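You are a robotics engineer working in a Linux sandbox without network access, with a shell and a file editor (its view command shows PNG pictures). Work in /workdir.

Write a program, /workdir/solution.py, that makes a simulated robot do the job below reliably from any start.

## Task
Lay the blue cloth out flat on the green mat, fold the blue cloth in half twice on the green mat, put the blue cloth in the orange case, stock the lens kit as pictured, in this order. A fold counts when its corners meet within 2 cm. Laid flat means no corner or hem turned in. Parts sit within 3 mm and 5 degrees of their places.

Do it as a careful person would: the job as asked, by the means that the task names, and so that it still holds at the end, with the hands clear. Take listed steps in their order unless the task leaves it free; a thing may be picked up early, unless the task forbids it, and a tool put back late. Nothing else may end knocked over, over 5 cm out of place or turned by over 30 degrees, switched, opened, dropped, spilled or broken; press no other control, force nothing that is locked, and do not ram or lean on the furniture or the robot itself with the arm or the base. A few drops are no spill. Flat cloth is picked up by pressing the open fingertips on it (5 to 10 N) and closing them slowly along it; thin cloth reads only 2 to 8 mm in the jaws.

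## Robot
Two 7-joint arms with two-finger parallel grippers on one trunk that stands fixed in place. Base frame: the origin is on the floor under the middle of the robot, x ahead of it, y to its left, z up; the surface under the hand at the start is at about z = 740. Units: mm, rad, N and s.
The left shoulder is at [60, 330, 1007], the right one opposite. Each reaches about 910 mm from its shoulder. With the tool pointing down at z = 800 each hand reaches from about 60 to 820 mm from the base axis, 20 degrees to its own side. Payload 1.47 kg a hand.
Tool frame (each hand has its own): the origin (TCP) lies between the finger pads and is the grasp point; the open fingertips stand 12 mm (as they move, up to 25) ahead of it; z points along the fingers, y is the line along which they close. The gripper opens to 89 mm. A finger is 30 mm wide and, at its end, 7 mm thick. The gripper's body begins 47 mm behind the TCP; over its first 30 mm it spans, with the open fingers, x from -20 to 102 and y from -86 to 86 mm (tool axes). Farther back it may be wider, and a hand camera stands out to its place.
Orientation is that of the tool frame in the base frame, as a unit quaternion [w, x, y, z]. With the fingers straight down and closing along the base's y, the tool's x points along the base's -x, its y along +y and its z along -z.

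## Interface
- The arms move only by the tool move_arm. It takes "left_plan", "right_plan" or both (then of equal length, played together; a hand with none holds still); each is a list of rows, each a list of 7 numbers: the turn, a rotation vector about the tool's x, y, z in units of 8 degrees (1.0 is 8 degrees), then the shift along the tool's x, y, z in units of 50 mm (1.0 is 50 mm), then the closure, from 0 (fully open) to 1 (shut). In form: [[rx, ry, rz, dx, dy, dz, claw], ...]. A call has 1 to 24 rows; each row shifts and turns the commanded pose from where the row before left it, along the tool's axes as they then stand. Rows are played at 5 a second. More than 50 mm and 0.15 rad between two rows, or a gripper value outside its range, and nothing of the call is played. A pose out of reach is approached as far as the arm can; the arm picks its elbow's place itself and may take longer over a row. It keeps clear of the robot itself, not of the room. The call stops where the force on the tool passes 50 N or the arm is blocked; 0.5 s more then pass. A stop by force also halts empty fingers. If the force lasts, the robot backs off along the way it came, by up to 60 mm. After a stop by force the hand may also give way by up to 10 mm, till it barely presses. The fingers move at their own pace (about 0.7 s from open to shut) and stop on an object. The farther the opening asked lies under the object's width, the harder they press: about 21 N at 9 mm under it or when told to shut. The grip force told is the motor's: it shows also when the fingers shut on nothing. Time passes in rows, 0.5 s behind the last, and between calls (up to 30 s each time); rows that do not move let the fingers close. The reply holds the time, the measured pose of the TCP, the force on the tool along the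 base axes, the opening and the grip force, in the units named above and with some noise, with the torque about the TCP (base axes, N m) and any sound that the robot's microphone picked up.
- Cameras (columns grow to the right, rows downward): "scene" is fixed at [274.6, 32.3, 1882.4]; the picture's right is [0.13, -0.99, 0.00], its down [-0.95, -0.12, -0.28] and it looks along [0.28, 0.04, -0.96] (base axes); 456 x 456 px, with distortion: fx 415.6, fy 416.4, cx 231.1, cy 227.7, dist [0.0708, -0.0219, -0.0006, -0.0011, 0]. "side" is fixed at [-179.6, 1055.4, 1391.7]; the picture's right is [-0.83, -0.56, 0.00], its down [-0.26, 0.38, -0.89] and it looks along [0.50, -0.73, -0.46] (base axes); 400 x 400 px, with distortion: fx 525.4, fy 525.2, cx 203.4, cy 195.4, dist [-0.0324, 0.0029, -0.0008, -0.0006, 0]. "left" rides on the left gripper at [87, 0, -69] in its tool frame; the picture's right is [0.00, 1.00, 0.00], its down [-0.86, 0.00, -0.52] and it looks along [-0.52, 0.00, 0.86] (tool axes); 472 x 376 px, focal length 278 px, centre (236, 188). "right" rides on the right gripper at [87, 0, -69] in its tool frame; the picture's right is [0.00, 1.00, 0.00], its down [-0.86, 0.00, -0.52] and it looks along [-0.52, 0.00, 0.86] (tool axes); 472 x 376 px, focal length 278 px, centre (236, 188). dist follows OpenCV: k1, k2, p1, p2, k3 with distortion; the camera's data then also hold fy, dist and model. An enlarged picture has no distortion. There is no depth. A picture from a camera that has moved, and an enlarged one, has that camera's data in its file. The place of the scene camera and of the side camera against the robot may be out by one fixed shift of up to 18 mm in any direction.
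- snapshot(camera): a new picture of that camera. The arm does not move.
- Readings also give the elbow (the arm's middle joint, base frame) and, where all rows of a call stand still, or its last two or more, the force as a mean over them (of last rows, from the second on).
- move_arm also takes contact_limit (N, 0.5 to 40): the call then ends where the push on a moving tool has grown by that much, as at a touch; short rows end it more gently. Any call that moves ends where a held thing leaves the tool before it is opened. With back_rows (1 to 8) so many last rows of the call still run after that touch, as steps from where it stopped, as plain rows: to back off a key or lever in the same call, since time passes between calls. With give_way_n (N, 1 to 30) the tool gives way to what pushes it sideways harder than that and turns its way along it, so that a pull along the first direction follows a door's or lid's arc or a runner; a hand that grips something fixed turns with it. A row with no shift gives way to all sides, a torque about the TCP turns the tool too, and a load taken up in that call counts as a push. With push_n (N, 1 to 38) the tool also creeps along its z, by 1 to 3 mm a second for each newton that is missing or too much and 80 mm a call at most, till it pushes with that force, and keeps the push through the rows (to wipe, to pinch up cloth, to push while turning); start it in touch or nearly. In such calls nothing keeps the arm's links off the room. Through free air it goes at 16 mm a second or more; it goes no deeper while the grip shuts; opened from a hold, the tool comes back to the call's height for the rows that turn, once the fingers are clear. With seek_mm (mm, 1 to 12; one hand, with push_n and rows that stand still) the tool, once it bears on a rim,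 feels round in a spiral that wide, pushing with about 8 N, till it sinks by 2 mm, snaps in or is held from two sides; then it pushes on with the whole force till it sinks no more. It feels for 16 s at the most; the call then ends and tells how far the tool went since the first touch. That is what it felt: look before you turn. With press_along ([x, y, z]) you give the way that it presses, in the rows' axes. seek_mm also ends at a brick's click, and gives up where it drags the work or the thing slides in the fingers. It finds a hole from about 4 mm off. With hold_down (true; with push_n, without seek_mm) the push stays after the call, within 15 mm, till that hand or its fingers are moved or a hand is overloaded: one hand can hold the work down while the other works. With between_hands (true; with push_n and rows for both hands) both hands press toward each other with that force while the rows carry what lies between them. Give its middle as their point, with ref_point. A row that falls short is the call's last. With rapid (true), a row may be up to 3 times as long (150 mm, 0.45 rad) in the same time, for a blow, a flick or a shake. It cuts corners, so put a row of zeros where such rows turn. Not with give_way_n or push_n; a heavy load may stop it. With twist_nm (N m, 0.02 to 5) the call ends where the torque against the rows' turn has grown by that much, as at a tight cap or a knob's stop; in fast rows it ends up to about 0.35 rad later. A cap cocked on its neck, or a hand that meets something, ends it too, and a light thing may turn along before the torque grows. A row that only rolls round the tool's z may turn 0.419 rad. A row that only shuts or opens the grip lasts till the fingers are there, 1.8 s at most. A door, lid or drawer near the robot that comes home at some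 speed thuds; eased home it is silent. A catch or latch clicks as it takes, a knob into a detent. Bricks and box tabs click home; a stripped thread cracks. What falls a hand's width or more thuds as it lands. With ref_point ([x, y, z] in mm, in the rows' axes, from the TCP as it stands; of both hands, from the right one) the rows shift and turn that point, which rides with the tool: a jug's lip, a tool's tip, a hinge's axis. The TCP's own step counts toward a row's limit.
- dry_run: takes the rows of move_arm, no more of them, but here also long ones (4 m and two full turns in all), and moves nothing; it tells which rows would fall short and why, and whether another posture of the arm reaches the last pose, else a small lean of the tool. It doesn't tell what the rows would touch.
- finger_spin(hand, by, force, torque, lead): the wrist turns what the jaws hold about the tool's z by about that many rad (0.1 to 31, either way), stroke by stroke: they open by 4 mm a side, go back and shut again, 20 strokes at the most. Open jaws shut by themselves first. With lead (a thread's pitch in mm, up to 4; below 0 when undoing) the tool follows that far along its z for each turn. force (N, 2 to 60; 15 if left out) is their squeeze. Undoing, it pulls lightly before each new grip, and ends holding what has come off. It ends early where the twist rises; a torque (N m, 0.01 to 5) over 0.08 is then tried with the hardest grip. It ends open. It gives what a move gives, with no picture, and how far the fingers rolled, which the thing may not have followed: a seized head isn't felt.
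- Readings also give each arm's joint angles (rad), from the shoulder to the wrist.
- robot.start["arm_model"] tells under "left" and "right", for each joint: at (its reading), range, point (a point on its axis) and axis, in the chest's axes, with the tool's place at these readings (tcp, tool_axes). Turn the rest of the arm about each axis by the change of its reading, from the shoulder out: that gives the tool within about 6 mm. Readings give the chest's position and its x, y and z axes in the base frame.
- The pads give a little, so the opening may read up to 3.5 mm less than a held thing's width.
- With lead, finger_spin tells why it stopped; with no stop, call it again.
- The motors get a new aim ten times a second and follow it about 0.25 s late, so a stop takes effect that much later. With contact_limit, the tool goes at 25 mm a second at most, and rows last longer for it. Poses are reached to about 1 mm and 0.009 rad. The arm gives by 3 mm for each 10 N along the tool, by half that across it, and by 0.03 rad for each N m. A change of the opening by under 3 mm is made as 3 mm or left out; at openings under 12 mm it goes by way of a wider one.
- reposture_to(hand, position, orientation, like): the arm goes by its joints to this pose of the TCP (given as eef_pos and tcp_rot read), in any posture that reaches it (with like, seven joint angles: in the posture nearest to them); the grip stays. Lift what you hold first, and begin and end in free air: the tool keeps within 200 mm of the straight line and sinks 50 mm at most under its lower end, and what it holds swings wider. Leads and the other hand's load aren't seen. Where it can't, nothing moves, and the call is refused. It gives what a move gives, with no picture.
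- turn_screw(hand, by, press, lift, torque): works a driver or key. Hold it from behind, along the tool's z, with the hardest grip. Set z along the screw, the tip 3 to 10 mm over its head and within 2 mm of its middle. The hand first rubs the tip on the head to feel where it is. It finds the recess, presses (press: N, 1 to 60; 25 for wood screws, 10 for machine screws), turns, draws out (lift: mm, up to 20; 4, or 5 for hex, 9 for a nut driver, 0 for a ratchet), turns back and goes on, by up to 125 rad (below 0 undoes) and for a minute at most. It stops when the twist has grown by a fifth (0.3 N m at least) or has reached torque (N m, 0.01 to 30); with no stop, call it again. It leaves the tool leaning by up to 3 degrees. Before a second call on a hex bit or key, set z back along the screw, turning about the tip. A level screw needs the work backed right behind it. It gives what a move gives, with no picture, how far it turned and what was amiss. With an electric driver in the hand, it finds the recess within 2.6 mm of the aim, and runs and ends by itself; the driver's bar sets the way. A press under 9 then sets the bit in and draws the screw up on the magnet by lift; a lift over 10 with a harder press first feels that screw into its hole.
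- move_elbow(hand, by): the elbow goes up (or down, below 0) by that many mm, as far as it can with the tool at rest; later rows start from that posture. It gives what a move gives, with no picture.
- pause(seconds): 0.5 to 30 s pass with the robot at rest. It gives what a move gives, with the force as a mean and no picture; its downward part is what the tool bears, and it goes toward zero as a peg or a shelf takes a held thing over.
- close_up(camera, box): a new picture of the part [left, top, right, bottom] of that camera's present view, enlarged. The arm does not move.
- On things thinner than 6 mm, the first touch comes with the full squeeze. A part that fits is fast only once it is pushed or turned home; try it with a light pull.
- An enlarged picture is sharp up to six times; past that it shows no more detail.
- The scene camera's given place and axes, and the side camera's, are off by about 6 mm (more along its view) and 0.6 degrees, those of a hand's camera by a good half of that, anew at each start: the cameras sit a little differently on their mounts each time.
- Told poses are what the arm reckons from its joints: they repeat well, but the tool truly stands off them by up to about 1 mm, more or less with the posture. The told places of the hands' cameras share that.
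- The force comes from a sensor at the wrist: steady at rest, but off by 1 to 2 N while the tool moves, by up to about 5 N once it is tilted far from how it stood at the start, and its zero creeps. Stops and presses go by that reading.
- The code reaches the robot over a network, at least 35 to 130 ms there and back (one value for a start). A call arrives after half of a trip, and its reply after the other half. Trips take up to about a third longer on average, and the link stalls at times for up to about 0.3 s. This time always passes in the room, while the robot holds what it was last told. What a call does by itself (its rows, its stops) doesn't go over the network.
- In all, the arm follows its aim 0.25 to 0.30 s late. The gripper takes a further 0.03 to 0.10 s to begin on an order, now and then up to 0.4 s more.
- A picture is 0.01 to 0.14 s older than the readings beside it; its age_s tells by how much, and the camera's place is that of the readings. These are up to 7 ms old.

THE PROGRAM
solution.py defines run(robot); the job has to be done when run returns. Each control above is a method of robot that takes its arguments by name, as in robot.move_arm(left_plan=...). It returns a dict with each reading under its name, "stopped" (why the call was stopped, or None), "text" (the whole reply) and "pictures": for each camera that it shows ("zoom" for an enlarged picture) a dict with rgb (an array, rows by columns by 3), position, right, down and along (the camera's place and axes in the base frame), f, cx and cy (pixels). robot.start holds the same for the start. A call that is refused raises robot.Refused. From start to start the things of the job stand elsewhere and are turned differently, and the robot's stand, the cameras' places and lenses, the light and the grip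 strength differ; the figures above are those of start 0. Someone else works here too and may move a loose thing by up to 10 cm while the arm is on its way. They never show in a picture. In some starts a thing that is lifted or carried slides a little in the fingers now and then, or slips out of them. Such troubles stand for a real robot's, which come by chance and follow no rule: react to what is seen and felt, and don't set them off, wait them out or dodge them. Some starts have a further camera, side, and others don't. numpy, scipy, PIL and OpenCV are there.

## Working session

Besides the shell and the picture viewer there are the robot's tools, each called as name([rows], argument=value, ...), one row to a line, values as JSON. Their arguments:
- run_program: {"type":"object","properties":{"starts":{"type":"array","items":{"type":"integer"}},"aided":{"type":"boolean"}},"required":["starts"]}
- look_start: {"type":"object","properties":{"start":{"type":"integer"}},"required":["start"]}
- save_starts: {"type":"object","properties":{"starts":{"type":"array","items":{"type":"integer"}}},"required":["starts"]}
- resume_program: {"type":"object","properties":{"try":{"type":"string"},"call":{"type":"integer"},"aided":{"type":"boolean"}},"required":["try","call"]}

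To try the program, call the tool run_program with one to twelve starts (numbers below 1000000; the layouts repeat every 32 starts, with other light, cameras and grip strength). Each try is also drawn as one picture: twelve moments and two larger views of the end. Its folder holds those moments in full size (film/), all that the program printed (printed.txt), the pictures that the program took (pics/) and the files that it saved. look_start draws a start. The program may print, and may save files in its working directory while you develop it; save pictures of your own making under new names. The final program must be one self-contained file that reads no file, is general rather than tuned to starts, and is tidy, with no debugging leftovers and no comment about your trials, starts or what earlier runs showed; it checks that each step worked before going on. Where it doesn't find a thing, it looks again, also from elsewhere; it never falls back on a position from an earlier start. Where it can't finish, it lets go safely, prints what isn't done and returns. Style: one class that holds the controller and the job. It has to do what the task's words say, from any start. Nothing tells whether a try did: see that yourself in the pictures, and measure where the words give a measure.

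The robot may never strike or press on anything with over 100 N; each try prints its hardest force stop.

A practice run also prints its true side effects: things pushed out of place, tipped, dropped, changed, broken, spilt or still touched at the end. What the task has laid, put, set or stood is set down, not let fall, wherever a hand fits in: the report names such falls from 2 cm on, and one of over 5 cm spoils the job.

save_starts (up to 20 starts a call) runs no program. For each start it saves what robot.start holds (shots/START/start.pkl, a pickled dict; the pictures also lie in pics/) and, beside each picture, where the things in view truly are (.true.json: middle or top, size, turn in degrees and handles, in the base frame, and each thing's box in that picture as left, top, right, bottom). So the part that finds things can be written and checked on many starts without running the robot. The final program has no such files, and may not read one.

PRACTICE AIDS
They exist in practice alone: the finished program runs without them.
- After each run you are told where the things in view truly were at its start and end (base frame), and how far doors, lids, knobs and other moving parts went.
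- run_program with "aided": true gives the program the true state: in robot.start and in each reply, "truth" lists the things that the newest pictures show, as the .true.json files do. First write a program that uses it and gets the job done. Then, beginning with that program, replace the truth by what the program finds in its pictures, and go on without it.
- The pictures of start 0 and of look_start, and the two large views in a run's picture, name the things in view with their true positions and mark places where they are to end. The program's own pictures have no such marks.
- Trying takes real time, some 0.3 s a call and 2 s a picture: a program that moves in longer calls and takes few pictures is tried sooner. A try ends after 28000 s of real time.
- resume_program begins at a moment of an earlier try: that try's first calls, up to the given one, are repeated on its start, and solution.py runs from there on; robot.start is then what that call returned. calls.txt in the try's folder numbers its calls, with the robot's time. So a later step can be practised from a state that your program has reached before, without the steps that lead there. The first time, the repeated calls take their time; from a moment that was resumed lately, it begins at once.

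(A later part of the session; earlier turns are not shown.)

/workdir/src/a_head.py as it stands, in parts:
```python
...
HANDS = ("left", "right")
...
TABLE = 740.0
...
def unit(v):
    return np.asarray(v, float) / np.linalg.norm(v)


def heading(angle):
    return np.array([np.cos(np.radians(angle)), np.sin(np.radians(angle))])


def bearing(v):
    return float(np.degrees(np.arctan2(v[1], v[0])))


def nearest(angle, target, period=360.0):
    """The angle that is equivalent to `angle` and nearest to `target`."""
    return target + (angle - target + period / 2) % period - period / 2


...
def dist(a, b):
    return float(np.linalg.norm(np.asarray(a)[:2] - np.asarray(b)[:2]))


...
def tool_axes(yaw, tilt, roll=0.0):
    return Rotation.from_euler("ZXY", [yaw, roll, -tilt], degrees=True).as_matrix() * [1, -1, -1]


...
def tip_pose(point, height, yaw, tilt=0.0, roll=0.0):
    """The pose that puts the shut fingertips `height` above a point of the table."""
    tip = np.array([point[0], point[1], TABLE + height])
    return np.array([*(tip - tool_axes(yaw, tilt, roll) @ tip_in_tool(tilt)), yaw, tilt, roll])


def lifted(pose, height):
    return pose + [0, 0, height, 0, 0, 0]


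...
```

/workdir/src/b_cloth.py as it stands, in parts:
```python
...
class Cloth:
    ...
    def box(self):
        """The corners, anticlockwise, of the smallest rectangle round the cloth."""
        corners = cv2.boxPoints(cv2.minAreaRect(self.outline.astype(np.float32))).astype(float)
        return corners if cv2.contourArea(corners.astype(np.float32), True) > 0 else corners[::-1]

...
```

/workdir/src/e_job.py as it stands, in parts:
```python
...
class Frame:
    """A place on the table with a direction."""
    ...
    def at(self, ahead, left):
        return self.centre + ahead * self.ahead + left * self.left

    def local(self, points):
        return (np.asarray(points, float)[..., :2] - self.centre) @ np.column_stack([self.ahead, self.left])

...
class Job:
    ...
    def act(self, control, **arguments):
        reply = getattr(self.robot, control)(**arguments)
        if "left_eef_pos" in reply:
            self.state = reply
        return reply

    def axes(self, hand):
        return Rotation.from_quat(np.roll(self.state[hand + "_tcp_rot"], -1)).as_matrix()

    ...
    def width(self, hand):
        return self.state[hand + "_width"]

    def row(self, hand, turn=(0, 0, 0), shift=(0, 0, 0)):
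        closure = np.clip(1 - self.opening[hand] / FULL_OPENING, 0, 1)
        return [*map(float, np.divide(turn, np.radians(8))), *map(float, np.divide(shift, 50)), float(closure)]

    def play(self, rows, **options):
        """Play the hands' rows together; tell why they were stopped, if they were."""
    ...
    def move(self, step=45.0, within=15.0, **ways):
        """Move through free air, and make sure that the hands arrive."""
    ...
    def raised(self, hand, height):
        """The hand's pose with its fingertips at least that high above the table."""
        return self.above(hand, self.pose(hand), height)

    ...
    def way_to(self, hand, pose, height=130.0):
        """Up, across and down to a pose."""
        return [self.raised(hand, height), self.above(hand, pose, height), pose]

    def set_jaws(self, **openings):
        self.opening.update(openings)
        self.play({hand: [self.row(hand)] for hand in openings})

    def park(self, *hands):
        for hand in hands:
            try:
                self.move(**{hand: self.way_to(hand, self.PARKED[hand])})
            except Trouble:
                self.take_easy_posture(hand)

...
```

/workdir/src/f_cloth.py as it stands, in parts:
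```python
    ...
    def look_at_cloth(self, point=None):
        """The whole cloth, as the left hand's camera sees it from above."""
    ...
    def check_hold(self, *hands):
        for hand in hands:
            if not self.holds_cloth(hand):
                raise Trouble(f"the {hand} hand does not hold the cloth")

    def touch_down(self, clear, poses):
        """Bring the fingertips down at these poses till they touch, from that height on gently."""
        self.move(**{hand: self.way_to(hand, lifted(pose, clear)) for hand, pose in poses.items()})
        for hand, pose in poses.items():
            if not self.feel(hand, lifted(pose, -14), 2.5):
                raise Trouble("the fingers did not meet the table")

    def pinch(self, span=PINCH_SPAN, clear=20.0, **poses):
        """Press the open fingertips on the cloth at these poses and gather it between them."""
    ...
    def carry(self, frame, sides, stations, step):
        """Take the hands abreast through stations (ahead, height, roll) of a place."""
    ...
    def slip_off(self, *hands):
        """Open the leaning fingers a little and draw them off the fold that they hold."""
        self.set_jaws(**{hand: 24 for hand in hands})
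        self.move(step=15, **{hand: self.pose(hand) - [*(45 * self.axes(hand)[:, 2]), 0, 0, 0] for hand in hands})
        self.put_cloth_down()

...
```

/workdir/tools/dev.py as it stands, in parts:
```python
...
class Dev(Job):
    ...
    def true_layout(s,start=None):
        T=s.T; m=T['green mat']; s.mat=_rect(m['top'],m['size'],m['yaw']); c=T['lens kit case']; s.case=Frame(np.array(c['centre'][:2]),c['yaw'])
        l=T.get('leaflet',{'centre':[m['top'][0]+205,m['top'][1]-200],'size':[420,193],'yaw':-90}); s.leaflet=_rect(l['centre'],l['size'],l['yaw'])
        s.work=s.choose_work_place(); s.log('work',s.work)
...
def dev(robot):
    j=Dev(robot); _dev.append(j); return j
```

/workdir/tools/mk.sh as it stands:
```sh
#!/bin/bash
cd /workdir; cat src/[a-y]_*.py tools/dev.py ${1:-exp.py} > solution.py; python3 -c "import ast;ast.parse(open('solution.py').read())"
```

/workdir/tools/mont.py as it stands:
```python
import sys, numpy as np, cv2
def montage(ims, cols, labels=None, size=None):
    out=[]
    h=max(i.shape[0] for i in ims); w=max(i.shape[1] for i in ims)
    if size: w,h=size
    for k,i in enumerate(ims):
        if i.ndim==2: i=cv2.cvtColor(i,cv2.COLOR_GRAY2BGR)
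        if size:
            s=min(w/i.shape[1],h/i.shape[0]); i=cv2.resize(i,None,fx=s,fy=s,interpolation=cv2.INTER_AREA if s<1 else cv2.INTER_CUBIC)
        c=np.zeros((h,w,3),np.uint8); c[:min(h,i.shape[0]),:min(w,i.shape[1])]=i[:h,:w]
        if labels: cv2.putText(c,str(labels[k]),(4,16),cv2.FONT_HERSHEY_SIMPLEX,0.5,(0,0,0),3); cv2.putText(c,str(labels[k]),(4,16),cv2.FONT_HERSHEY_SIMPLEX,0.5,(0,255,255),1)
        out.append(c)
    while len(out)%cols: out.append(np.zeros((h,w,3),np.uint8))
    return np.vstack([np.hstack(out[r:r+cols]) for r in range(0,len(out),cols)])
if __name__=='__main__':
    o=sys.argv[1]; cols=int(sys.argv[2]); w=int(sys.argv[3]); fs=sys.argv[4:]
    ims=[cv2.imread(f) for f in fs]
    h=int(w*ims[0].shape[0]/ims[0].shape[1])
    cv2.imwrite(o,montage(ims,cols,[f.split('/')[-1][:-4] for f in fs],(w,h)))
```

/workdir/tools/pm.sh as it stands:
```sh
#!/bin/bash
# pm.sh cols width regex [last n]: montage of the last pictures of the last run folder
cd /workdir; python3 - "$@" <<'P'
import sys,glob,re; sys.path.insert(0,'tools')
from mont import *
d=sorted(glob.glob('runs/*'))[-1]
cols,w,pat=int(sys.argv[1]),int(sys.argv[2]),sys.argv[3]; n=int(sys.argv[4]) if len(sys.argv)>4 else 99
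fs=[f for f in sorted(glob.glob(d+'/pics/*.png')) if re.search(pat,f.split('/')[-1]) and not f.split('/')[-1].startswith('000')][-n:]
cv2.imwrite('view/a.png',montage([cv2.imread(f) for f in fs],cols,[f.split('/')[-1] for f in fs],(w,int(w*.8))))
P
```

View /workdir/view/a.png

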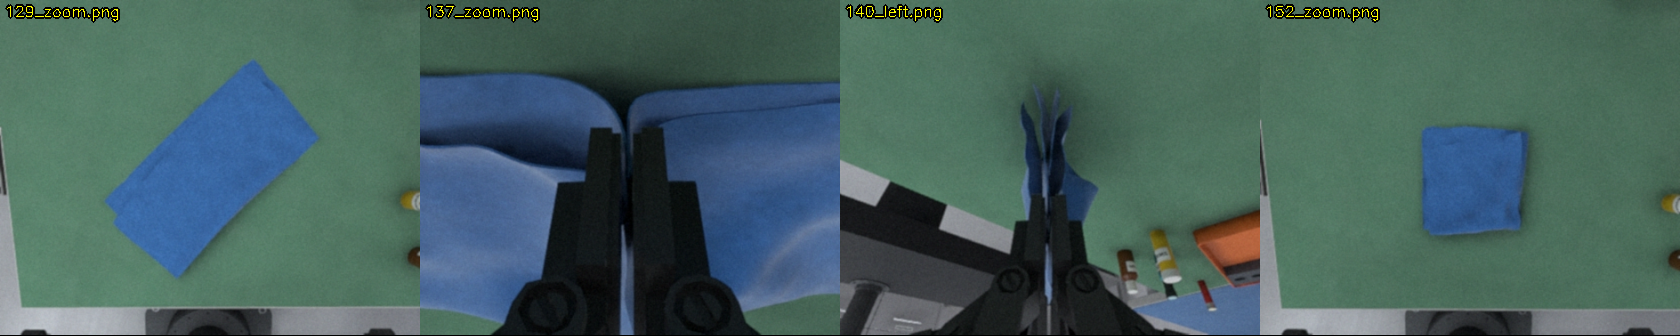

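```bash
cd /workdir && cat runs/022_start14/log.txt | cut -c1-150 | sed -n '4,23p'; cat runs/019_start14/log.txt | cut -c1-150 | sed -n '6,13p'; grep -h -A3 "pinch<fold_across" runs/018_start{0,12,30}/log.txt | cut -c1-150
```

```text
3 close_up [[711, 137, 741], [707, -155, 741], [416, -152, 741], [417, 140, 741]] 1.0 747.0
{'right': np.float64(-125.19855988282686), 'left': np.float64(124.83307091125937)} 144.0409577966863
4 t215 move<park L[399, 480, 295, 20, 0, 0] F[0, 0, 0] w88.8 
5 t219 move<touch_down<pinch L[572, 116, 19, 90, 0, 0] F[0, 0, 0] w49.7 R[571, -134, 21, 90, 0, 0] F[0, 0, 0] w49.9 
6 t221 feel<touch_down<pinch L[572, 116, -1, 90, 0, 0] F[0, 0, 1] w49.7 stopped in row 4 (left hand): the force on the tool changed by as much as was 
7 t223 feel<touch_down<pinch R[571, -134, -1, 90, 0, 0] F[0, 0, 1] w50.4 stopped in row 4 (right hand): the force on the tool changed by as much as wa
8 t232 pinch L[573, 115, 0, 90, 0, 0] F[0, -1, 7] w7.2 R[571, -133, 1, 90, 0, 0] F[-3, 0, 7] w1.9 
9 t234 move<pinch L[572, 116, 20, 90, 0, 0] F[0, 0, 0] w1.9 R[570, -134, 21, 90, 0, 0] F[0, 0, 0] w1.9 
10 t236 move<carry L[572, 116, 151, 90, 0, 0] F[0, 0, 0] w1.9 R[570, -134, 151, 90, 0, 0] F[0, 0, 0] w1.9 
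11 t237 move<carry L[559, 128, 149, 101, 0, -5] F[0, 0, 0] w1.9 R[608, -118, 149, 101, 0, -5] F[-1, 1, 0] w1.9 
12 t238 move<carry L[549, 134, 151, 112, 0, -10] F[-1, 0, 0] w1.9 R[644, -97, 150, 112, 0, -10] F[0, 0, 0] w1.9 
13 t239 move<carry L[540, 137, 150, 124, 0, -15] F[-1, 0, 0] w1.9 R[678, -71, 149, 124, 0, -15] F[0, 0, 0] w1.9 
14 t242 move<carry L[533, 134, 150, 135, 0, -20] F[-1, 0, 0] w1.9 R[710, -42, 151, 135, 0, -20] F[0, 0, 0] w1.9 
15 t246 move<carry L[435, 36, 17, 135, 0, -35] F[-2, 1, 0] w1.9 R[611, -140, 18, 135, 0, -35] F[0, 1, 0] w1.9 
16 t247 set_jaws<slip_off L[435, 36, 17, 135, 0, -35] F[-2, 1, 0] w24.0 R[612, -141, 18, 135, 0, -35] F[0, 0, 0] w24.0 
17 t248 move<slip_off L[417, 18, 55, 135, 0, -35] F[-2, 1, 0] w24.0 R[593, -159, 54, 135, 0, -35] F[0, 0, 0] w24.0 
18 t249 move<put_cloth_down<slip_off L[417, 18, 130, 135, 0, -35] F[-2, 1, 0] w88.8 R[593, -159, 130, 135, 0, -35] F[0, 0, 0] w88.8 
19 t254 move<park<put_cloth_down R[380, -330, 295, 20, 0, 0] F[0, 0, 0] w88.8 
20 t258 move<look_down<look_at_cloth L[501, -12, 458, 0, 19, 0] F[-1, 0, 0] w88.8 
21 close_up [[493, 137, 741], [714, -59, 742], [721, -71, 741], [527, 147, 744]] 0.54 755.0
5 t219 move<touch_down<pinch L[565, 113, 19, 89, 0, 0] F[0, 0, 0] w49.7 R[565, -131, 21, 89, 0, 0] F[0, 0, 0] w49.9 
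6 t221 feel<touch_down<pinch L[566, 113, -1, 90, 0, 0] F[0, 0, 1] w49.7 stopped in row 4 (left hand): the force on the tool changed by as much as was 
7 t223 feel<touch_down<pinch R[564, -130, -1, 89, 0, 0] F[0, 0, 1] w50.4 stopped in row 4 (right hand): the force on the tool changed by as much as wa
8 t232 pinch L[566, 112, 0, 90, 0, 0] F[-3, 0, 7] w1.9 R[564, -130, 0, 90, 0, 0] F[-2, 1, 6] w1.9 
9 t233 move<pinch L[566, 113, 22, 90, 0, 0] F[0, 0, 0] w1.9 R[564, -132, 22, 90, 0, 0] F[0, 1, 0] w1.9 
10 t235 move<carry L[566, 113, 150, 90, 0, 0] F[0, 0, 0] w1.9 R[564, -130, 149, 90, 0, 0] F[0, 0, 0] w1.9 
11 snapshot [[576, 140, 759], [576, -153, 758], [566, -154, 761], [575, 138, 760]] 0.08 904.0
12 t236 move<carry L[556, 124, 150, 101, 0, -5] F[0, 0, 0] w1.9 R[602, -115, 151, 101, 0, -5] F[0, 0, 0] w1.9 
95 t286 pinch<fold_across L[531, 306, 1, 92, 0, 0] F[-1, 1, 7] w1.9 R[540, 62, 1, 93, 0, 0] F[-2, 0, 8] w2.5 
96 t287 move<pinch<fold_across L[529, 306, 21, 92, 0, 0] F[0, 1, 0] w1.9 R[539, 60, 19, 93, 0, 0] F[-1, 0, 0] w1.9 
97 t290 move<carry<fold_across L[620, 303, 150, 90, 0, -20] F[0, 1, 0] w1.9 R[619, 57, 150, 90, 0, -21] F[0, -1, 0] w1.9 
98 t294 move<carry<fold_across L[480, 305, 17, 90, 0, -35] F[0, 0, -1] w1.9 R[479, 56, 19, 90, 0, -35] F[0, 0, 0] w1.9 
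99 t295 set_jaws<slip_off<fold_across L[480, 304, 19, 90, 0, -35] F[0, 1, 0] w23.9 R[479, 56, 19, 90, 0, -35] F[0, -1, 0] w23.9 
--
72 t220 pinch<fold_across L[565, 263, 1, 84, 0, 0] F[0, -1, 6] w5.3 R[541, 23, 2, 84, 0, -1] F[0, 0, 7] w7.3 
73 t222 move<pinch<fold_across L[563, 264, 20, 84, 0, 0] F[0, 0, 0] w2.0 R[539, 23, 20, 85, 0, 0] F[0, 0, 0] w2.0 
74 t225 move<carry<fold_across L[643, 257, 150, 85, 0, -20] F[0, 0, 0] w2.0 R[621, 13, 150, 85, 0, -20] F[0, 1, 0] w2.0 
75 t228 move<carry<fold_across L[503, 269, 18, 85, 0, -35] F[0, 1, 0] w2.0 R[483, 27, 17, 85, 0, -35] F[0, 0, 0] w2.0 
76 t230 set_jaws<slip_off<fold_across L[503, 269, 18, 85, 0, -35] F[0, 1, 0] w24.1 R[484, 27, 17, 85, 0, -35] F[0, 0, 0] w24.1 
--
80 t236 pinch<fold_across L[541, 276, 1, 91, 0, 0] F[0, 1, 7] w2.0 R[544, 33, 1, 91, 0, 0] F[-1, -1, 8] w2.0 
81 t237 move<pinch<fold_across L[539, 276, 21, 91, 0, 0] F[0, 0, 0] w2.0 R[543, 32, 19, 91, 0, 0] F[0, -1, 0] w2.0 
82 t240 move<carry<fold_across L[643, 258, 149, 85, 0, -20] F[0, 0, 0] w2.0 R[622, 13, 151, 85, 0, -20] F[0, 0, 0] w2.0 
83 t243 move<carry<fold_across L[504, 269, 18, 85, 0, -35] F[0, 0, 0] w2.0 R[483, 25, 17, 85, 0, -35] F[0, 0, 0] w2.0 
84 t244 set_jaws<slip_off<fold_across L[504, 269, 18, 85, 0, -35] F[0, 0, 0] w23.9 R[483, 25, 17, 85, 0, -35] F[0, -1, 0] w23.9 
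```

```bash
cd /workdir && cat > exp.py <<'P'
def C(j): j.act('snapshot',camera='left'); return np.array(j.T['blue cloth']['own_corners'],float)
def trial(j,frame,ahead,side,tilt,span,push,n,creep):
    c0=C(j); h='left'
    j.opening[h]=span
    j.touch_down(25,{h:tip_pose(frame.at(ahead,side),0,frame.angle+90,tilt)})
    j.play({h:[j.row(h)]*3},push_n=push)
    rows=[]
    for k,o in enumerate([*np.linspace(span,0,n),0]):
        j.opening[h]=o; rows.append(j.row(h,shift=(creep*(-1)**k,0,0)))
    j.play({h:rows},push_n=push)
    j.act('close_up',camera='left',box=[136,150,336,330])
    c1=np.array(j.T['blue cloth']['own_corners'],float)
    d=((c1-c0)[:,:2]@frame.ahead).round()
    print((tilt,span,push,n,creep),'top',d[:2],'low',d[[3,2]],'w',j.width(h))
    j.set_jaws(left=span); j.play({h:[j.row(h)]*3},push_n=3)
    j.move(left=j.raised(h,100))
def run(robot):
    j=dev(robot); j.act('snapshot',camera='scene'); j.true_layout(); out=[]
    f=Frame(np.array([565,-10.]),-45)
    trial(j,f,0,50,0,60,20,10,0)
    trial(j,f,85,50,0,60,7,20,0.1)
    trial(j,f,-85,50,0,60,3,2,0)
P
tools/mk.sh
```

```text
(no output)
```

resume_program(try="019_start14", call=100, aided=true)

```text
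start 14: the program ran to its end; ended at 302 s after 28 calls; force stops 0; side effects: none; picture: runs/023_start14/film.png
truly, at the start (base frame, mm): blue cloth middle [627.0, -12.0, 762.0], its own corners [[585.0, 70.0, 742.0], [581.0, -25.0, 741.0], [645.0, -141.0, 741.0], [726.0, 49.0, 741.0]], 26% lying open; green mat top [675.0, -195.0, 740.0], turned 90.0 degrees; orange case top [654.0, -460.0, 744.0], turned 82.0 degrees; lens kit case middle [649.0, -498.0, 754.0], turned -98.0 degrees; lens fluid bottle middle [440.0, -330.0, 778.0], turned 69.0 degrees; swab tube middle [527.0, -308.0, 781.0], turned -157.0 degrees; tissue pot middle [486.0, -400.0, 763.0], turned -135.0 degrees; pen torch middle [471.0, -605.0, 772.0], turned -140.0 degrees; pocket microscope middle [428.0, -512.0, 764.0], turned 123.0 degrees
truly, at the end (base frame, mm): blue cloth middle [571.0, -3.0, 743.0], its own corners [[543.0, 143.0, 741.0], [715.0, -30.0, 741.0], [714.0, -65.0, 741.0], [510.0, 142.0, 743.0]], 51% lying open; green mat top [675.0, -195.0, 740.0], turned 90.0 degrees; orange case top [654.0, -460.0, 744.0], turned 82.0 degrees; lens kit case middle [649.0, -498.0, 754.0], turned -98.0 degrees; lens fluid bottle middle [440.0, -330.0, 778.0], turned 69.0 degrees; swab tube middle [527.0, -308.0, 781.0], turned -157.0 degrees; tissue pot middle [486.0, -400.0, 763.0], turned -135.0 degrees; pen torch middle [471.0, -605.0, 772.0], turned -140.0 degrees; pocket microscope middle [428.0, -512.0, 764.0], turned 123.0 degrees
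(0, 60, 20, 10, 0) top [ 35. -29.] low [ 0. -1.] w 11.5
(0, 60, 7, 20, 0.1) top [ -3. -17.] low [0. 0.] w 1.9
(0, 60, 3, 2, 0) top [35.  6.] low [-1.  0.] w 3.6
```

```bash
cd /workdir && tools/pm.sh 3 420 'zoom' 3
```

```text
(no output)
```

View /workdir/view/a.png

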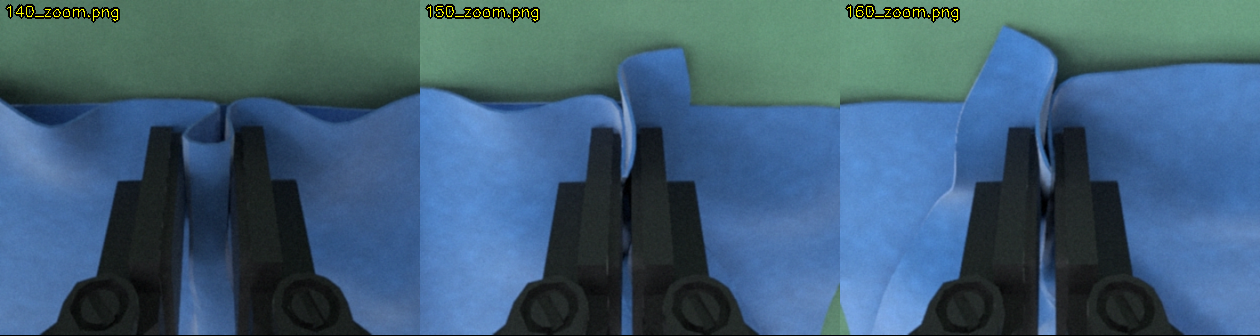

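```bash
cd /workdir && cat > exp.py <<'P'
def gaps(j):
    C=np.array(j.T['blue cloth']['own_corners']); return sorted(int(np.linalg.norm(C[a]-C[b])) for a in range(4) for b in range(a))
def sides(cl): b=cl.box(); return np.round([dist(b[0],b[1]),dist(b[1],b[2])]).tolist()
def fold2(j,cloth,frame,target,tilts,inset=(10,22),span=85):
    corners = cloth.outline[np.argmax(frame.local(cloth.outline) @ [[-1, 1, 1, -1], [-1, -1, 1, 1]], 0)]
    right, left = corners[:2].mean(0), corners[2:].mean(0)
    along = unit(left - right)
    here=Frame((right+left)/2, nearest(bearing(along)-90,frame.angle))
    loc=here.local(cloth.outline); s=loc[np.abs(loc[:,0])<25,1]
    sd={"right":np.median(s[s<0])+inset[0],"left":np.median(s[s>0])-inset[1]}
    P={h:tip_pose(here.at(0,sd[h]),0,here.angle+90,tilts[h]) for h in HANDS}
    j.park('left')
    j.pinch(span=span,right=P['right'])
    j.move(left=j.way_to('left',lifted(P['left'],50)))
    j.act('close_up',camera='left',box=[106,100,366,330])
    j.move(step=15,left=lifted(P['left'],4))
    j.act('close_up',camera='left',box=[106,100,366,330])
    rows=[]
    for o in np.linspace(80,0,9): j.opening['left']=o; rows.append(j.row('left'))
    j.play({'left':rows+rows[-1:]})
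    j.act('close_up',camera='left',box=[106,100,366,330])
    j.carry(here,sd,[(0,150,0)],20)
    j.act('snapshot',camera='left')
    n=int(abs(target.angle-here.angle)/15)+1
    for k in range(1,n+1):
        a=k/n; f=Frame(here.centre*(1-a)+target.at(80,0)*a, here.angle*(1-a)+target.angle*a)
        j.carry(f,sd,[(0,150,-20*a)],20)
    j.carry(target, sd, [(80, 130, -25), (30, 105, -30), (-60, 18, -35)], 15)
    j.slip_off(*HANDS)
def run(robot):
    j=dev(robot); j.act('snapshot',camera='scene'); j.true_layout(); out=[]
    cloth=j.look_at_cloth()
    try:
        fold2(j,cloth,Frame(cloth.centre,-45),Frame(j.work.centre,0),{'left':-12,'right':30})
        cloth=j.look_at_cloth(); out.append(('F2',j.n,gaps(j),sides(cloth)))
    except Exception as e: out.append(repr(e))
    print(out,'%.0f'%(_time.time()-j.t0))
P
tools/mk.sh
```

```text
(no output)
```

resume_program(try="019_start14", call=100, aided=true)

```text
start 14: the program ran to its end; ended at 330 s after 26 calls; force stops 0; side effects: none; picture: runs/024_start14/film.png
truly, at the start (base frame, mm): blue cloth middle [627.0, -12.0, 762.0], its own corners [[585.0, 70.0, 742.0], [581.0, -25.0, 741.0], [645.0, -141.0, 741.0], [726.0, 49.0, 741.0]], 26% lying open; green mat top [675.0, -195.0, 740.0], turned 90.0 degrees; orange case top [654.0, -460.0, 744.0], turned 82.0 degrees; lens kit case middle [649.0, -498.0, 754.0], turned -98.0 degrees; lens fluid bottle middle [440.0, -330.0, 778.0], turned 69.0 degrees; swab tube middle [527.0, -308.0, 781.0], turned -157.0 degrees; tissue pot middle [486.0, -400.0, 763.0], turned -135.0 degrees; pen torch middle [471.0, -605.0, 772.0], turned -140.0 degrees; pocket microscope middle [428.0, -512.0, 764.0], turned 123.0 degrees
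truly, at the end (base frame, mm): blue cloth middle [543.0, -14.0, 746.0], its own corners [[595.0, 55.0, 741.0], [609.0, 31.0, 752.0], [643.0, 25.0, 741.0], [615.0, 54.0, 741.0]], 28% lying open; green mat top [675.0, -195.0, 740.0], turned 90.0 degrees; orange case top [654.0, -460.0, 744.0], turned 82.0 degrees; lens kit case middle [649.0, -498.0, 754.0], turned -98.0 degrees; lens fluid bottle middle [440.0, -330.0, 778.0], turned 69.0 degrees; swab tube middle [527.0, -308.0, 781.0], turned -157.0 degrees; tissue pot middle [486.0, -400.0, 763.0], turned -135.0 degrees; pen torch middle [471.0, -605.0, 772.0], turned -140.0 degrees; pocket microscope middle [428.0, -512.0, 764.0], turned 123.0 degrees
[('F2', 26, [20, 26, 29, 36, 40, 56], [180.0, 160.0])] 184
```

```bash
cd /workdir && cat runs/024_start14/log.txt | cut -c1-150 | sed -n '7,17p'; tools/pm.sh 5 340 'zoom|left' 5
```

```text
6 t268 feel<touch_down<pinch R[520, -56, -7, 46, 30, 0] F[0, 0, 0] w85.2 stopped in row 4 (right hand): the force on the tool changed by as much as wa
7 t273 pinch R[518, -56, 3, 46, 30, 1] F[-1, 2, 8] w6.0 
8 t274 move<pinch R[518, -59, 20, 46, 30, 0] F[0, 0, 0] w3.1 
9 t279 move L[601, 25, 48, 46, -12, 0] F[1, -1, 0] w88.8 
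10 close_up [[491, 111, 742], [681, -79, 741], [682, -85, 741], [491, 115, 741]] 0.43 788.0
11 t280 move L[600, 25, 4, 46, -12, 0] F[1, 0, 0] w88.8 
12 close_up [[491, 111, 742], [681, -79, 741], [682, -85, 741], [491, 115, 741]] 0.43 788.0
13 t308  L[602, 26, 6, 46, -12, 0] F[1, 0, 3] w3.1 
14 close_up [[538, 106, 741], [673, -57, 743], [682, -84, 741], [523, 114, 742]] 0.4 789.0
15 t310 move<carry L[601, 25, 149, 45, -12, 0] F[1, 0, 0] w2.9 R[520, -57, 150, 46, 30, 0] F[0, 0, 0] w3.1 
16 snapshot [[604, 37, 788], [597, -2, 781], [596, -4, 745], [599, 31, 768]] 0.09 928.0
```

View /workdir/view/a.png

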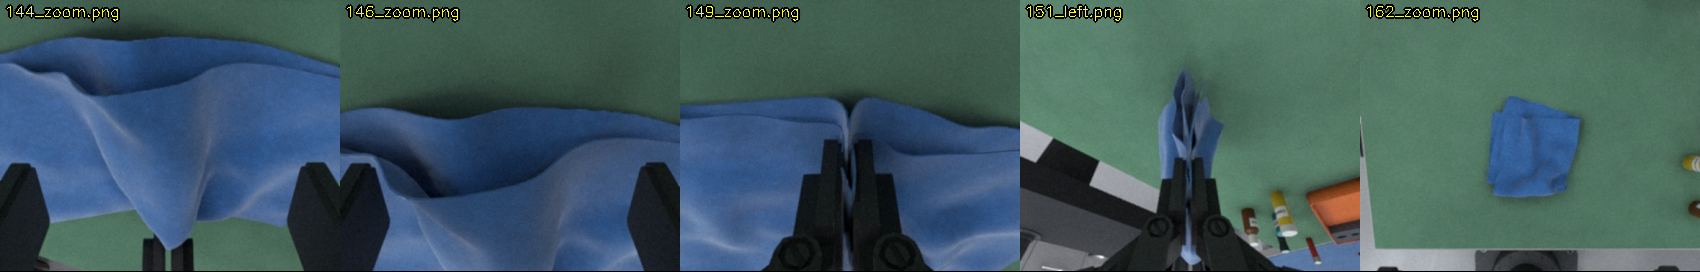

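```bash
cd /workdir && cat > exp.py <<'P'
def C(j): j.act('snapshot',camera='left'); return np.array(j.T['blue cloth']['own_corners'],float)
def trial(j,edge,inward,yaw,depth,out,roll,push,follow):
    c0=C(j); h='left'; span=depth+out
    j.opening[h]=span
    sgn=np.sign(heading(yaw+90)@inward)
    j.touch_down(25,{h:tip_pose(edge+inward*(depth-out)/2,0,yaw,0,sgn*roll)})
    j.play({h:[j.row(h)]*2},push_n=push)
    rows=[]; n=10
    for k,o in enumerate(np.linspace(span,0,n+1)[1:]):
        j.opening[h]=o; rows.append(j.row(h,shift=j.axes(h).T@[*(inward*follow*span/n),0]))
    j.play({h:rows+[j.row(h)]},push_n=push)
    j.act('close_up',camera='left',box=[136,150,336,330])
    j.move(step=15,left=j.raised(h,40))
    j.act('close_up',camera='left',box=[136,150,336,330])
    c1=np.array(j.T['blue cloth']['own_corners'],float)
    print((depth,out,roll,push,follow),(c1-c0).round().tolist(),'w',j.width(h))
    j.move(step=15,left=j.raised(h,40)-[0,0,30,0,0,0])
    j.set_jaws(left=span)
    j.move(left=j.raised(h,100))
def run(robot):
    j=dev(robot); j.act('snapshot',camera='scene'); j.true_layout(); out=[]
    c=C(j)[:,:2]; f=Frame(c.mean(0),45)
    trial(j,f.at(0,122),-f.ahead,-45,32,10,4,7,0.5)
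    trial(j,f.at(0,-122),-f.ahead,-45,32,10,0,7,0.5)
    trial(j,f.at(0,0),-f.ahead,-45,40,10,10,7,0.5)
P
tools/mk.sh
```

```text
(no output)
```

resume_program(try="019_start14", call=100, aided=true)

```text
start 14: the program crashed; ended at 274 s after 15 calls; force stops 0; side effects: none; picture: runs/025_start14/film.png
truly, at the start (base frame, mm): blue cloth middle [627.0, -12.0, 762.0], its own corners [[585.0, 70.0, 742.0], [581.0, -25.0, 741.0], [645.0, -141.0, 741.0], [726.0, 49.0, 741.0]], 26% lying open; green mat top [675.0, -195.0, 740.0], turned 90.0 degrees; orange case top [654.0, -460.0, 744.0], turned 82.0 degrees; lens kit case middle [649.0, -498.0, 754.0], turned -98.0 degrees; lens fluid bottle middle [440.0, -330.0, 778.0], turned 69.0 degrees; swab tube middle [527.0, -308.0, 781.0], turned -157.0 degrees; tissue pot middle [486.0, -400.0, 763.0], turned -135.0 degrees; pen torch middle [471.0, -605.0, 772.0], turned -140.0 degrees; pocket microscope middle [428.0, -512.0, 764.0], turned 123.0 degrees
truly, at the end (base frame, mm): blue cloth middle [558.0, -4.0, 742.0], its own corners [[491.0, 133.0, 757.0], [711.0, -47.0, 742.0], [709.0, -49.0, 741.0], [493.0, 131.0, 755.0]], 50% lying open; green mat top [675.0, -195.0, 740.0], turned 90.0 degrees; orange case top [654.0, -460.0, 744.0], turned 82.0 degrees; lens kit case middle [649.0, -498.0, 754.0], turned -98.0 degrees; lens fluid bottle middle [440.0, -330.0, 778.0], turned 69.0 degrees; swab tube middle [527.0, -308.0, 781.0], turned -157.0 degrees; tissue pot middle [486.0, -400.0, 763.0], turned -135.0 degrees; pen torch middle [471.0, -605.0, 772.0], turned -140.0 degrees; pocket microscope middle [428.0, -512.0, 764.0], turned 123.0 degrees; leaflet middle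 [896.0, -405.0, 873.0], turned -90.0 degrees
(32, 10, 4, 7, 0.5) [[-23.0, -23.0, 38.0], [-5.0, 16.0, 1.0], [-5.0, 17.0, 0.0], [-20.0, -28.0, 42.0]] w 2.4
Traceback (most recent call last):
  File "solution.py", line 860, in run
    trial(j,f.at(0,-122),-f.ahead,-45,32,10,0,7,0.5)
    ~~~~~^^^^^^^^^^^^^^^^^^^^^^^^^^^^^^^^^^^^^^^^^^^
  File "solution.py", line 842, in trial
    j.touch_down(25,{h:tip_pose(edge+inward*(depth-out)/2,0,yaw,0,sgn*roll)})
    ~~~~~~~~~~~~^^^^^^^^^^^^^^^^^^^^^^^^^^^^^^^^^^^^^^^^^^^^^^^^^^^^^^^^^^^^^
  File "solution.py", line 493, in touch_down
    self.move(**{hand: self.way_to(hand, lifted(pose, clear)) for hand, pose in poses.items()})
    ~~~~~~~~~^^^^^^^^^^^^^^^^^^^^^^^^^^^^^^^^^^^^^^^^^^^^^^^^^^^^^^^^^^^^^^^^^^^^^^^^^^^^^^^^^^
  File "solution.py", line 391, in move
    raise Trouble(f"the {hand} hand did not get to {way[-1, :3].round()}")
<run_path>.Trouble: the left hand did not get to [691. -55. 790.]
```

```bash
cd /workdir && tools/pm.sh 6 280 'zoom' 6
```

```text
(no output)
```

View /workdir/view/a.png

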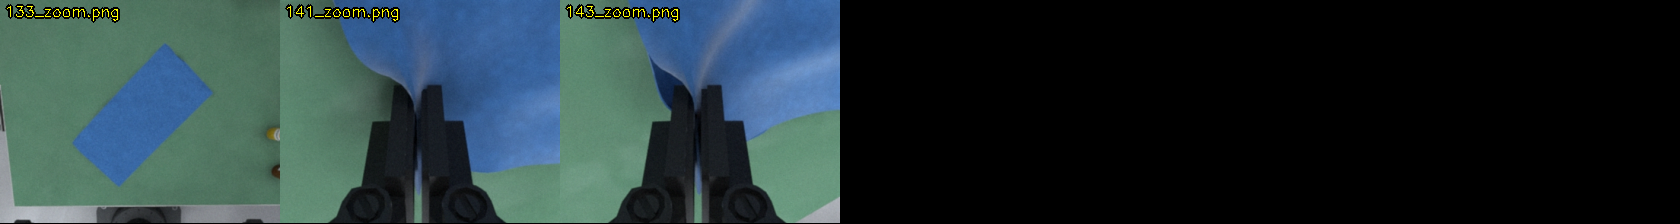

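```bash
cd /workdir && cat > exp.py <<'P'
def gaps(j):
    C=np.array(j.T['blue cloth']['own_corners']); return sorted(int(np.linalg.norm(C[a]-C[b])) for a in range(4) for b in range(a))
def sides(cl): b=cl.box(); return np.round([dist(b[0],b[1]),dist(b[1],b[2])]).tolist()
def edge_pinch(j,h,edge,inward,yaw,tilt=0,depth=32,out=10,roll=4,push=7):
    span=depth+out
    j.opening[h]=span
    sgn=np.sign(heading(yaw+90)@inward)
    j.touch_down(20,{h:tip_pose(edge+inward*(depth-out)/2,0,yaw,tilt,sgn*roll)})
    j.play({h:[j.row(h)]*2},push_n=push)
    rows=[]; n=10
    for k,o in enumerate(np.linspace(span,0,n+1)[1:]):
        j.opening[h]=o; rows.append(j.row(h,shift=j.axes(h).T@[*(inward*.5*span/n),0]))
    j.play({h:rows+[j.row(h)]},push_n=push)
def mid_pose(point,height,yaw,tilt,roll,back=0):
    A=tool_axes(yaw,tilt,roll)
    return np.array([*(np.array([*point,TABLE+height])-A@[0,0,25-back]),yaw,tilt,roll])
def fold2(j,cloth,frame,target,span=40):
    corners = cloth.outline[np.argmax(frame.local(cloth.outline) @ [[-1, 1, 1, -1], [-1, -1, 1, 1]], 0)]
    right, left = corners[:2].mean(0), corners[2:].mean(0)
    along = unit(left - right)
    here=Frame((right+left)/2, nearest(bearing(along)-90,frame.angle))
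    loc=here.local(cloth.outline); s=loc[np.abs(loc[:,0])<25,1]
    r,l=np.median(s[s<0])+10,np.median(s[s>0])
    j.park('left')
    edge_pinch(j,'left',here.at(0,l),-here.left,here.angle)
    l-=32
    j.move(step=10,left=mid_pose(here.at(0,l-2),15,here.angle,0,-20))
    j.pinch(span=span,right=tip_pose(here.at(0,r),0,here.angle+90,35))
    def both(f,a,hgt,lean):
        R=tip_pose(f.at(a,r),hgt,f.angle+90,35,-lean)
        up=span/2-3
        return R, mid_pose(f.at(a-up*np.sin(np.radians(lean)),l),hgt+up*np.cos(np.radians(lean)),f.angle,lean,-20)
    def go(st,step):
        P=[both(*x) for x in st]; j.move(step=step,right=[p[0] for p in P],left=[p[1] for p in P]); j.check_hold(*HANDS)
    go([(here,0,40,0)],20)
    j.act('close_up',camera='right',box=[106,100,366,330])
    go([(here,0,155,0)],20)
    j.act('snapshot',camera='left');j.act('snapshot',camera='right')
    n=3
    go([(Frame(here.centre*(1-a)+target.at(80,0)*a, here.angle*(1-a)+target.angle*a),0,155,20*a) for a in np.arange(1,n+1)/n],20)
    go([(target,80,135,25),(target,30,110,30),(target,-62,18,38)],15)
    j.act('snapshot',camera='left')
    j.slip_off(*HANDS)
def run(robot):
    j=dev(robot); j.act('snapshot',camera='scene'); j.true_layout(); out=[]
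    cloth=j.look_at_cloth()
    try:
        fold2(j,cloth,Frame(cloth.centre,-45),Frame(j.work.centre,0))
        cloth=j.look_at_cloth(); out.append(('F2',j.n,gaps(j),sides(cloth)))
    except Exception as e: out.append(repr(e))
    print(out,'%.0f'%(_time.time()-j.t0))
P
tools/mk.sh
```

```text
(no output)
```

resume_program(try="019_start14", call=100, aided=true)

```text
start 14: the program ran to its end; ended at 308 s after 27 calls; force stops 0; side effects: none; picture: runs/026_start14/film.png
truly, at the start (base frame, mm): blue cloth middle [627.0, -12.0, 762.0], its own corners [[585.0, 70.0, 742.0], [581.0, -25.0, 741.0], [645.0, -141.0, 741.0], [726.0, 49.0, 741.0]], 26% lying open; green mat top [675.0, -195.0, 740.0], turned 90.0 degrees; orange case top [654.0, -460.0, 744.0], turned 82.0 degrees; lens kit case middle [649.0, -498.0, 754.0], turned -98.0 degrees; lens fluid bottle middle [440.0, -330.0, 778.0], turned 69.0 degrees; swab tube middle [527.0, -308.0, 781.0], turned -157.0 degrees; tissue pot middle [486.0, -400.0, 763.0], turned -135.0 degrees; pen torch middle [471.0, -605.0, 772.0], turned -140.0 degrees; pocket microscope middle [428.0, -512.0, 764.0], turned 123.0 degrees
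truly, at the end (base frame, mm): blue cloth middle [555.0, -33.0, 754.0], its own corners [[610.0, 8.0, 741.0], [594.0, 76.0, 741.0], [642.0, 1.0, 741.0], [614.0, 4.0, 752.0]], 26% lying open; green mat top [675.0, -195.0, 740.0], turned 90.0 degrees; orange case top [654.0, -460.0, 744.0], turned 82.0 degrees; lens kit case middle [649.0, -498.0, 754.0], turned -98.0 degrees; lens fluid bottle middle [440.0, -330.0, 778.0], turned 69.0 degrees; swab tube middle [527.0, -308.0, 781.0], turned -157.0 degrees; tissue pot middle [486.0, -400.0, 763.0], turned -135.0 degrees; pen torch middle [471.0, -605.0, 772.0], turned -140.0 degrees; pocket microscope middle [428.0, -512.0, 764.0], turned 123.0 degrees
[('F2', 27, [12, 30, 32, 69, 75, 89], [179.0, 171.0])] 187
```

```bash
cd /workdir && cat runs/026_start14/log.txt | cut -c1-150 | sed -n '7,24p'; tools/pm.sh 5 340 'zoom|left|right' 5
```

```text
6 t268 feel<touch_down L[609, 34, 2, -44, 0, -4] F[0, 0, 0] w42.0 stopped in row 4 (left hand): the force on the tool changed by as much as was asked;
7 t269  L[610, 34, 2, -44, 0, -4] F[-1, 2, 7] w42.7 
8 t273  L[595, 18, 3, -44, 0, -4] F[0, 1, 6] w1.7 
9 t274 move L[591, 17, 11, -44, 0, -20] F[1, -1, 0] w1.7 
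10 t277 move<touch_down<pinch R[521, -58, 20, 46, 35, 0] F[0, 1, 0] w39.6 
11 t279 feel<touch_down<pinch R[520, -57, 2, 46, 35, 0] F[-1, 0, 0] w39.6 stopped in row 4 (right hand): the force on the tool changed by as much as w
12 t287 pinch R[523, -55, 2, 46, 35, 0] F[-1, 0, 6] w4.8 
13 t288 move<pinch R[523, -56, 21, 46, 35, 0] F[0, 1, 0] w1.9 
14 t290 move L[594, 18, 57, -44, 0, -20] F[0, -1, 0] w1.7 R[520, -57, 41, 46, 35, 0] F[0, 0, 0] w1.9 
15 close_up [[520, 109, 742], [690, -57, 742], [692, -66, 741], [513, 117, 742]] 0.41 807.0
16 t291 move L[594, 18, 172, -44, 0, -20] F[1, -1, 0] w1.7 R[521, -58, 155, 46, 35, 0] F[0, 0, 0] w1.9 
17 snapshot [[569, 15, 765], [668, 0, 820], [590, -7, 746], [563, 13, 746]] 0.15 921.0
18 snapshot [[570, 12, 765], [667, 1, 819], [590, -6, 747], [564, 12, 746]] 0.15 921.0
19 t294 move L[627, 33, 167, 0, 20, -20] F[-1, -2, 0] w1.7 R[645, -71, 155, 90, 35, -20] F[0, 1, 0] w1.9 
20 t298 move L[484, 30, 24, 0, 38, -20] F[-2, -2, 0] w1.7 R[503, -71, 19, 90, 35, -38] F[0, 1, 0] w1.9 
21 snapshot [[610, 8, 743], [593, 75, 741], [642, 1, 741], [615, 3, 752]] 0.23 794.0
22 t299 set_jaws<slip_off L[485, 31, 24, 0, 38, -20] F[-2, 0, 0] w23.5 R[503, -71, 19, 90, 35, -38] F[0, 0, 0] w24.0 
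23 t300 move<slip_off L[457, 43, 57, 0, 38, -20] F[-2, -1, 0] w23.5 R[480, -97, 48, 90, 35, -38] F[0, 0, 0] w24.0 
```

View /workdir/view/a.png

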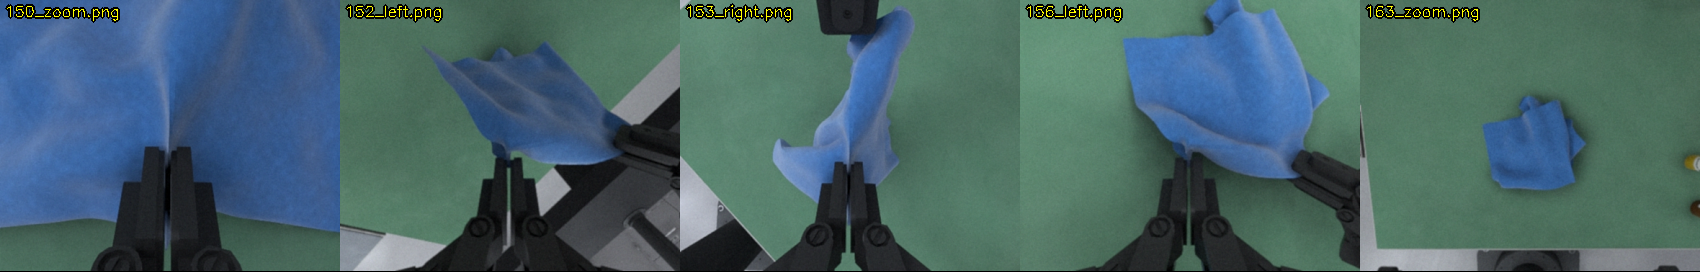

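```bash
cd /workdir && cat > exp.py <<'P'
def gaps(j):
    C=np.array(j.T['blue cloth']['own_corners']); return sorted(int(np.linalg.norm(C[a]-C[b])) for a in range(4) for b in range(a))
def sides(cl): b=cl.box(); return np.round([dist(b[0],b[1]),dist(b[1],b[2])]).tolist()
def fold2(j,cloth,frame,target,span=50):
    corners = cloth.outline[np.argmax(frame.local(cloth.outline) @ [[-1, 1, 1, -1], [-1, -1, 1, 1]], 0)]
    right, left = corners[:2].mean(0), corners[2:].mean(0)
    along = unit(left - right)
    here=Frame((right+left)/2, nearest(bearing(along)-90,frame.angle))
    loc=here.local(cloth.outline); s=loc[np.abs(loc[:,0])<25,1]
    r,l=np.median(s[s<0]),np.median(s[s>0]); yaw=here.angle+90
    j.park('left')
    j.opening['left']=span
    j.touch_down(20,{'left':tip_pose(here.at(0,l-5),0,yaw,0)})
    j.play({'left':[j.row('left')]+[j.row('left',shift=(-7,0,0))]*4},push_n=3)
    j.move(step=15,left=[j.raised('left',15),tip_pose(here.at(0,l),15,yaw,0)])
    j.act('close_up',camera='left',box=[106,100,366,330])
    sd={'right':r+10,'left':l}
    j.pinch(span=span,clear=15,right=tip_pose(here.at(0,sd['right']),0,yaw,30),left=tip_pose(here.at(0,sd['left']),0,yaw,0))
    j.act('close_up',camera='right',box=[106,50,366,280])
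    j.carry(here,sd,[(0,150,0)],20)
    j.act('snapshot',camera='left');j.act('snapshot',camera='right')
    n=int(abs(target.angle-here.angle)/15)+1
    for k in range(1,n+1):
        a=k/n; f=Frame(here.centre*(1-a)+target.at(80,0)*a, here.angle*(1-a)+target.angle*a)
        j.carry(f,sd,[(0,150,-20*a)],20)
    j.carry(target, sd, [(80, 130, -25), (30, 105, -30), (-60, 18, -35)], 15)
    j.slip_off(*HANDS)
def run(robot):
    j=dev(robot); j.act('snapshot',camera='scene'); j.true_layout(); out=[]
    cloth=j.look_at_cloth()
    try:
        fold2(j,cloth,Frame(cloth.centre,-45),Frame(j.work.centre,0))
        cloth=j.look_at_cloth(); out.append(('F2',j.n,gaps(j),sides(cloth)))
    except Exception as e: out.append(repr(e))
    print(out,'%.0f'%(_time.time()-j.t0))
P
tools/mk.sh
```

```text
(no output)
```

resume_program(try="019_start14", call=100, aided=true)

```text
start 14: the program ran to its end; ended at 308 s after 28 calls; force stops 0; side effects: none; picture: runs/027_start14/film.png
truly, at the start (base frame, mm): blue cloth middle [627.0, -12.0, 762.0], its own corners [[585.0, 70.0, 742.0], [581.0, -25.0, 741.0], [645.0, -141.0, 741.0], [726.0, 49.0, 741.0]], 26% lying open; green mat top [675.0, -195.0, 740.0], turned 90.0 degrees; orange case top [654.0, -460.0, 744.0], turned 82.0 degrees; lens kit case middle [649.0, -498.0, 754.0], turned -98.0 degrees; lens fluid bottle middle [440.0, -330.0, 778.0], turned 69.0 degrees; swab tube middle [527.0, -308.0, 781.0], turned -157.0 degrees; tissue pot middle [486.0, -400.0, 763.0], turned -135.0 degrees; pen torch middle [471.0, -605.0, 772.0], turned -140.0 degrees; pocket microscope middle [428.0, -512.0, 764.0], turned 123.0 degrees
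truly, at the end (base frame, mm): blue cloth middle [558.0, -14.0, 749.0], its own corners [[610.0, 16.0, 742.0], [634.0, 26.0, 744.0], [634.0, 56.0, 742.0], [635.0, 54.0, 741.0]], 25% lying open; green mat top [675.0, -195.0, 740.0], turned 90.0 degrees; orange case top [654.0, -460.0, 744.0], turned 82.0 degrees; lens kit case middle [649.0, -498.0, 754.0], turned -98.0 degrees; lens fluid bottle middle [440.0, -330.0, 778.0], turned 69.0 degrees; swab tube middle [527.0, -308.0, 781.0], turned -157.0 degrees; tissue pot middle [486.0, -400.0, 763.0], turned -135.0 degrees; pen torch middle [471.0, -605.0, 772.0], turned -140.0 degrees; pocket microscope middle [428.0, -512.0, 764.0], turned 123.0 degrees
[('F2', 28, [2, 26, 28, 30, 45, 46], [158.0, 149.0])] 111
```

```bash
cd /workdir && cat runs/027_start14/log.txt | cut -c1-130 | sed -n '7,20p'; tools/pm.sh 5 340 'zoom|left|right' 5
```

```text
6 t268 feel<touch_down L[613, 38, 1, 46, 0, 0] F[0, 0, 1] w49.9 stopped in row 4 (left hand): the force on the tool changed by as 
7 t270  L[593, 18, 1, 46, 0, 0] F[1, 1, 2] w49.9 
8 t271 move L[616, 41, 13, 46, 0, 0] F[0, 0, 0] w49.9 
9 close_up [[514, 137, 742], [707, -58, 743], [714, -66, 741], [510, 142, 741]] 0.51 756.0
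10 t275 move<touch_down<pinch L[617, 41, 15, 46, 0, 0] F[0, 0, 0] w49.9 R[521, -58, 15, 46, 30, 0] F[0, 0, 0] w49.9 
11 t276 feel<touch_down<pinch R[522, -57, 1, 46, 30, 0] F[0, 0, 0] w49.9 stopped in row 3 (right hand): the force on the tool chan
12 t278 feel<touch_down<pinch L[616, 41, 1, 46, 0, 0] F[0, 0, 1] w49.9 stopped in row 4 (left hand): the force on the tool changed
13 t286 pinch L[618, 40, 2, 46, 0, 0] F[-1, 0, 7] w5.5 R[524, -55, 3, 46, 30, 0] F[1, 0, 6] w7.2 
14 t288 move<pinch L[616, 41, 20, 46, 0, 0] F[0, 0, 0] w1.9 R[522, -56, 20, 46, 30, 0] F[0, 0, 0] w2.4 
15 close_up [[519, 118, 742], [689, -52, 742], [698, -58, 741], [520, 123, 741]] 0.43 786.0
16 t290 move<carry L[616, 42, 150, 46, 0, 0] F[0, 0, 0] w1.9 R[521, -56, 150, 46, 30, 0] F[0, 0, 0] w2.4 
17 snapshot [[564, 33, 763], [605, -6, 761], [624, 20, 758], [588, 53, 758]] 0.12 916.0
18 snapshot [[566, 28, 762], [604, -5, 761], [619, 27, 756], [591, 51, 758]] 0.11 916.0
19 t291 move<carry L[627, 53, 150, 61, 0, -7] F[-1, 0, 0] w1.9 R[561, -65, 150, 61, 30, -7] F[0, 0, 0] w2.4 
```

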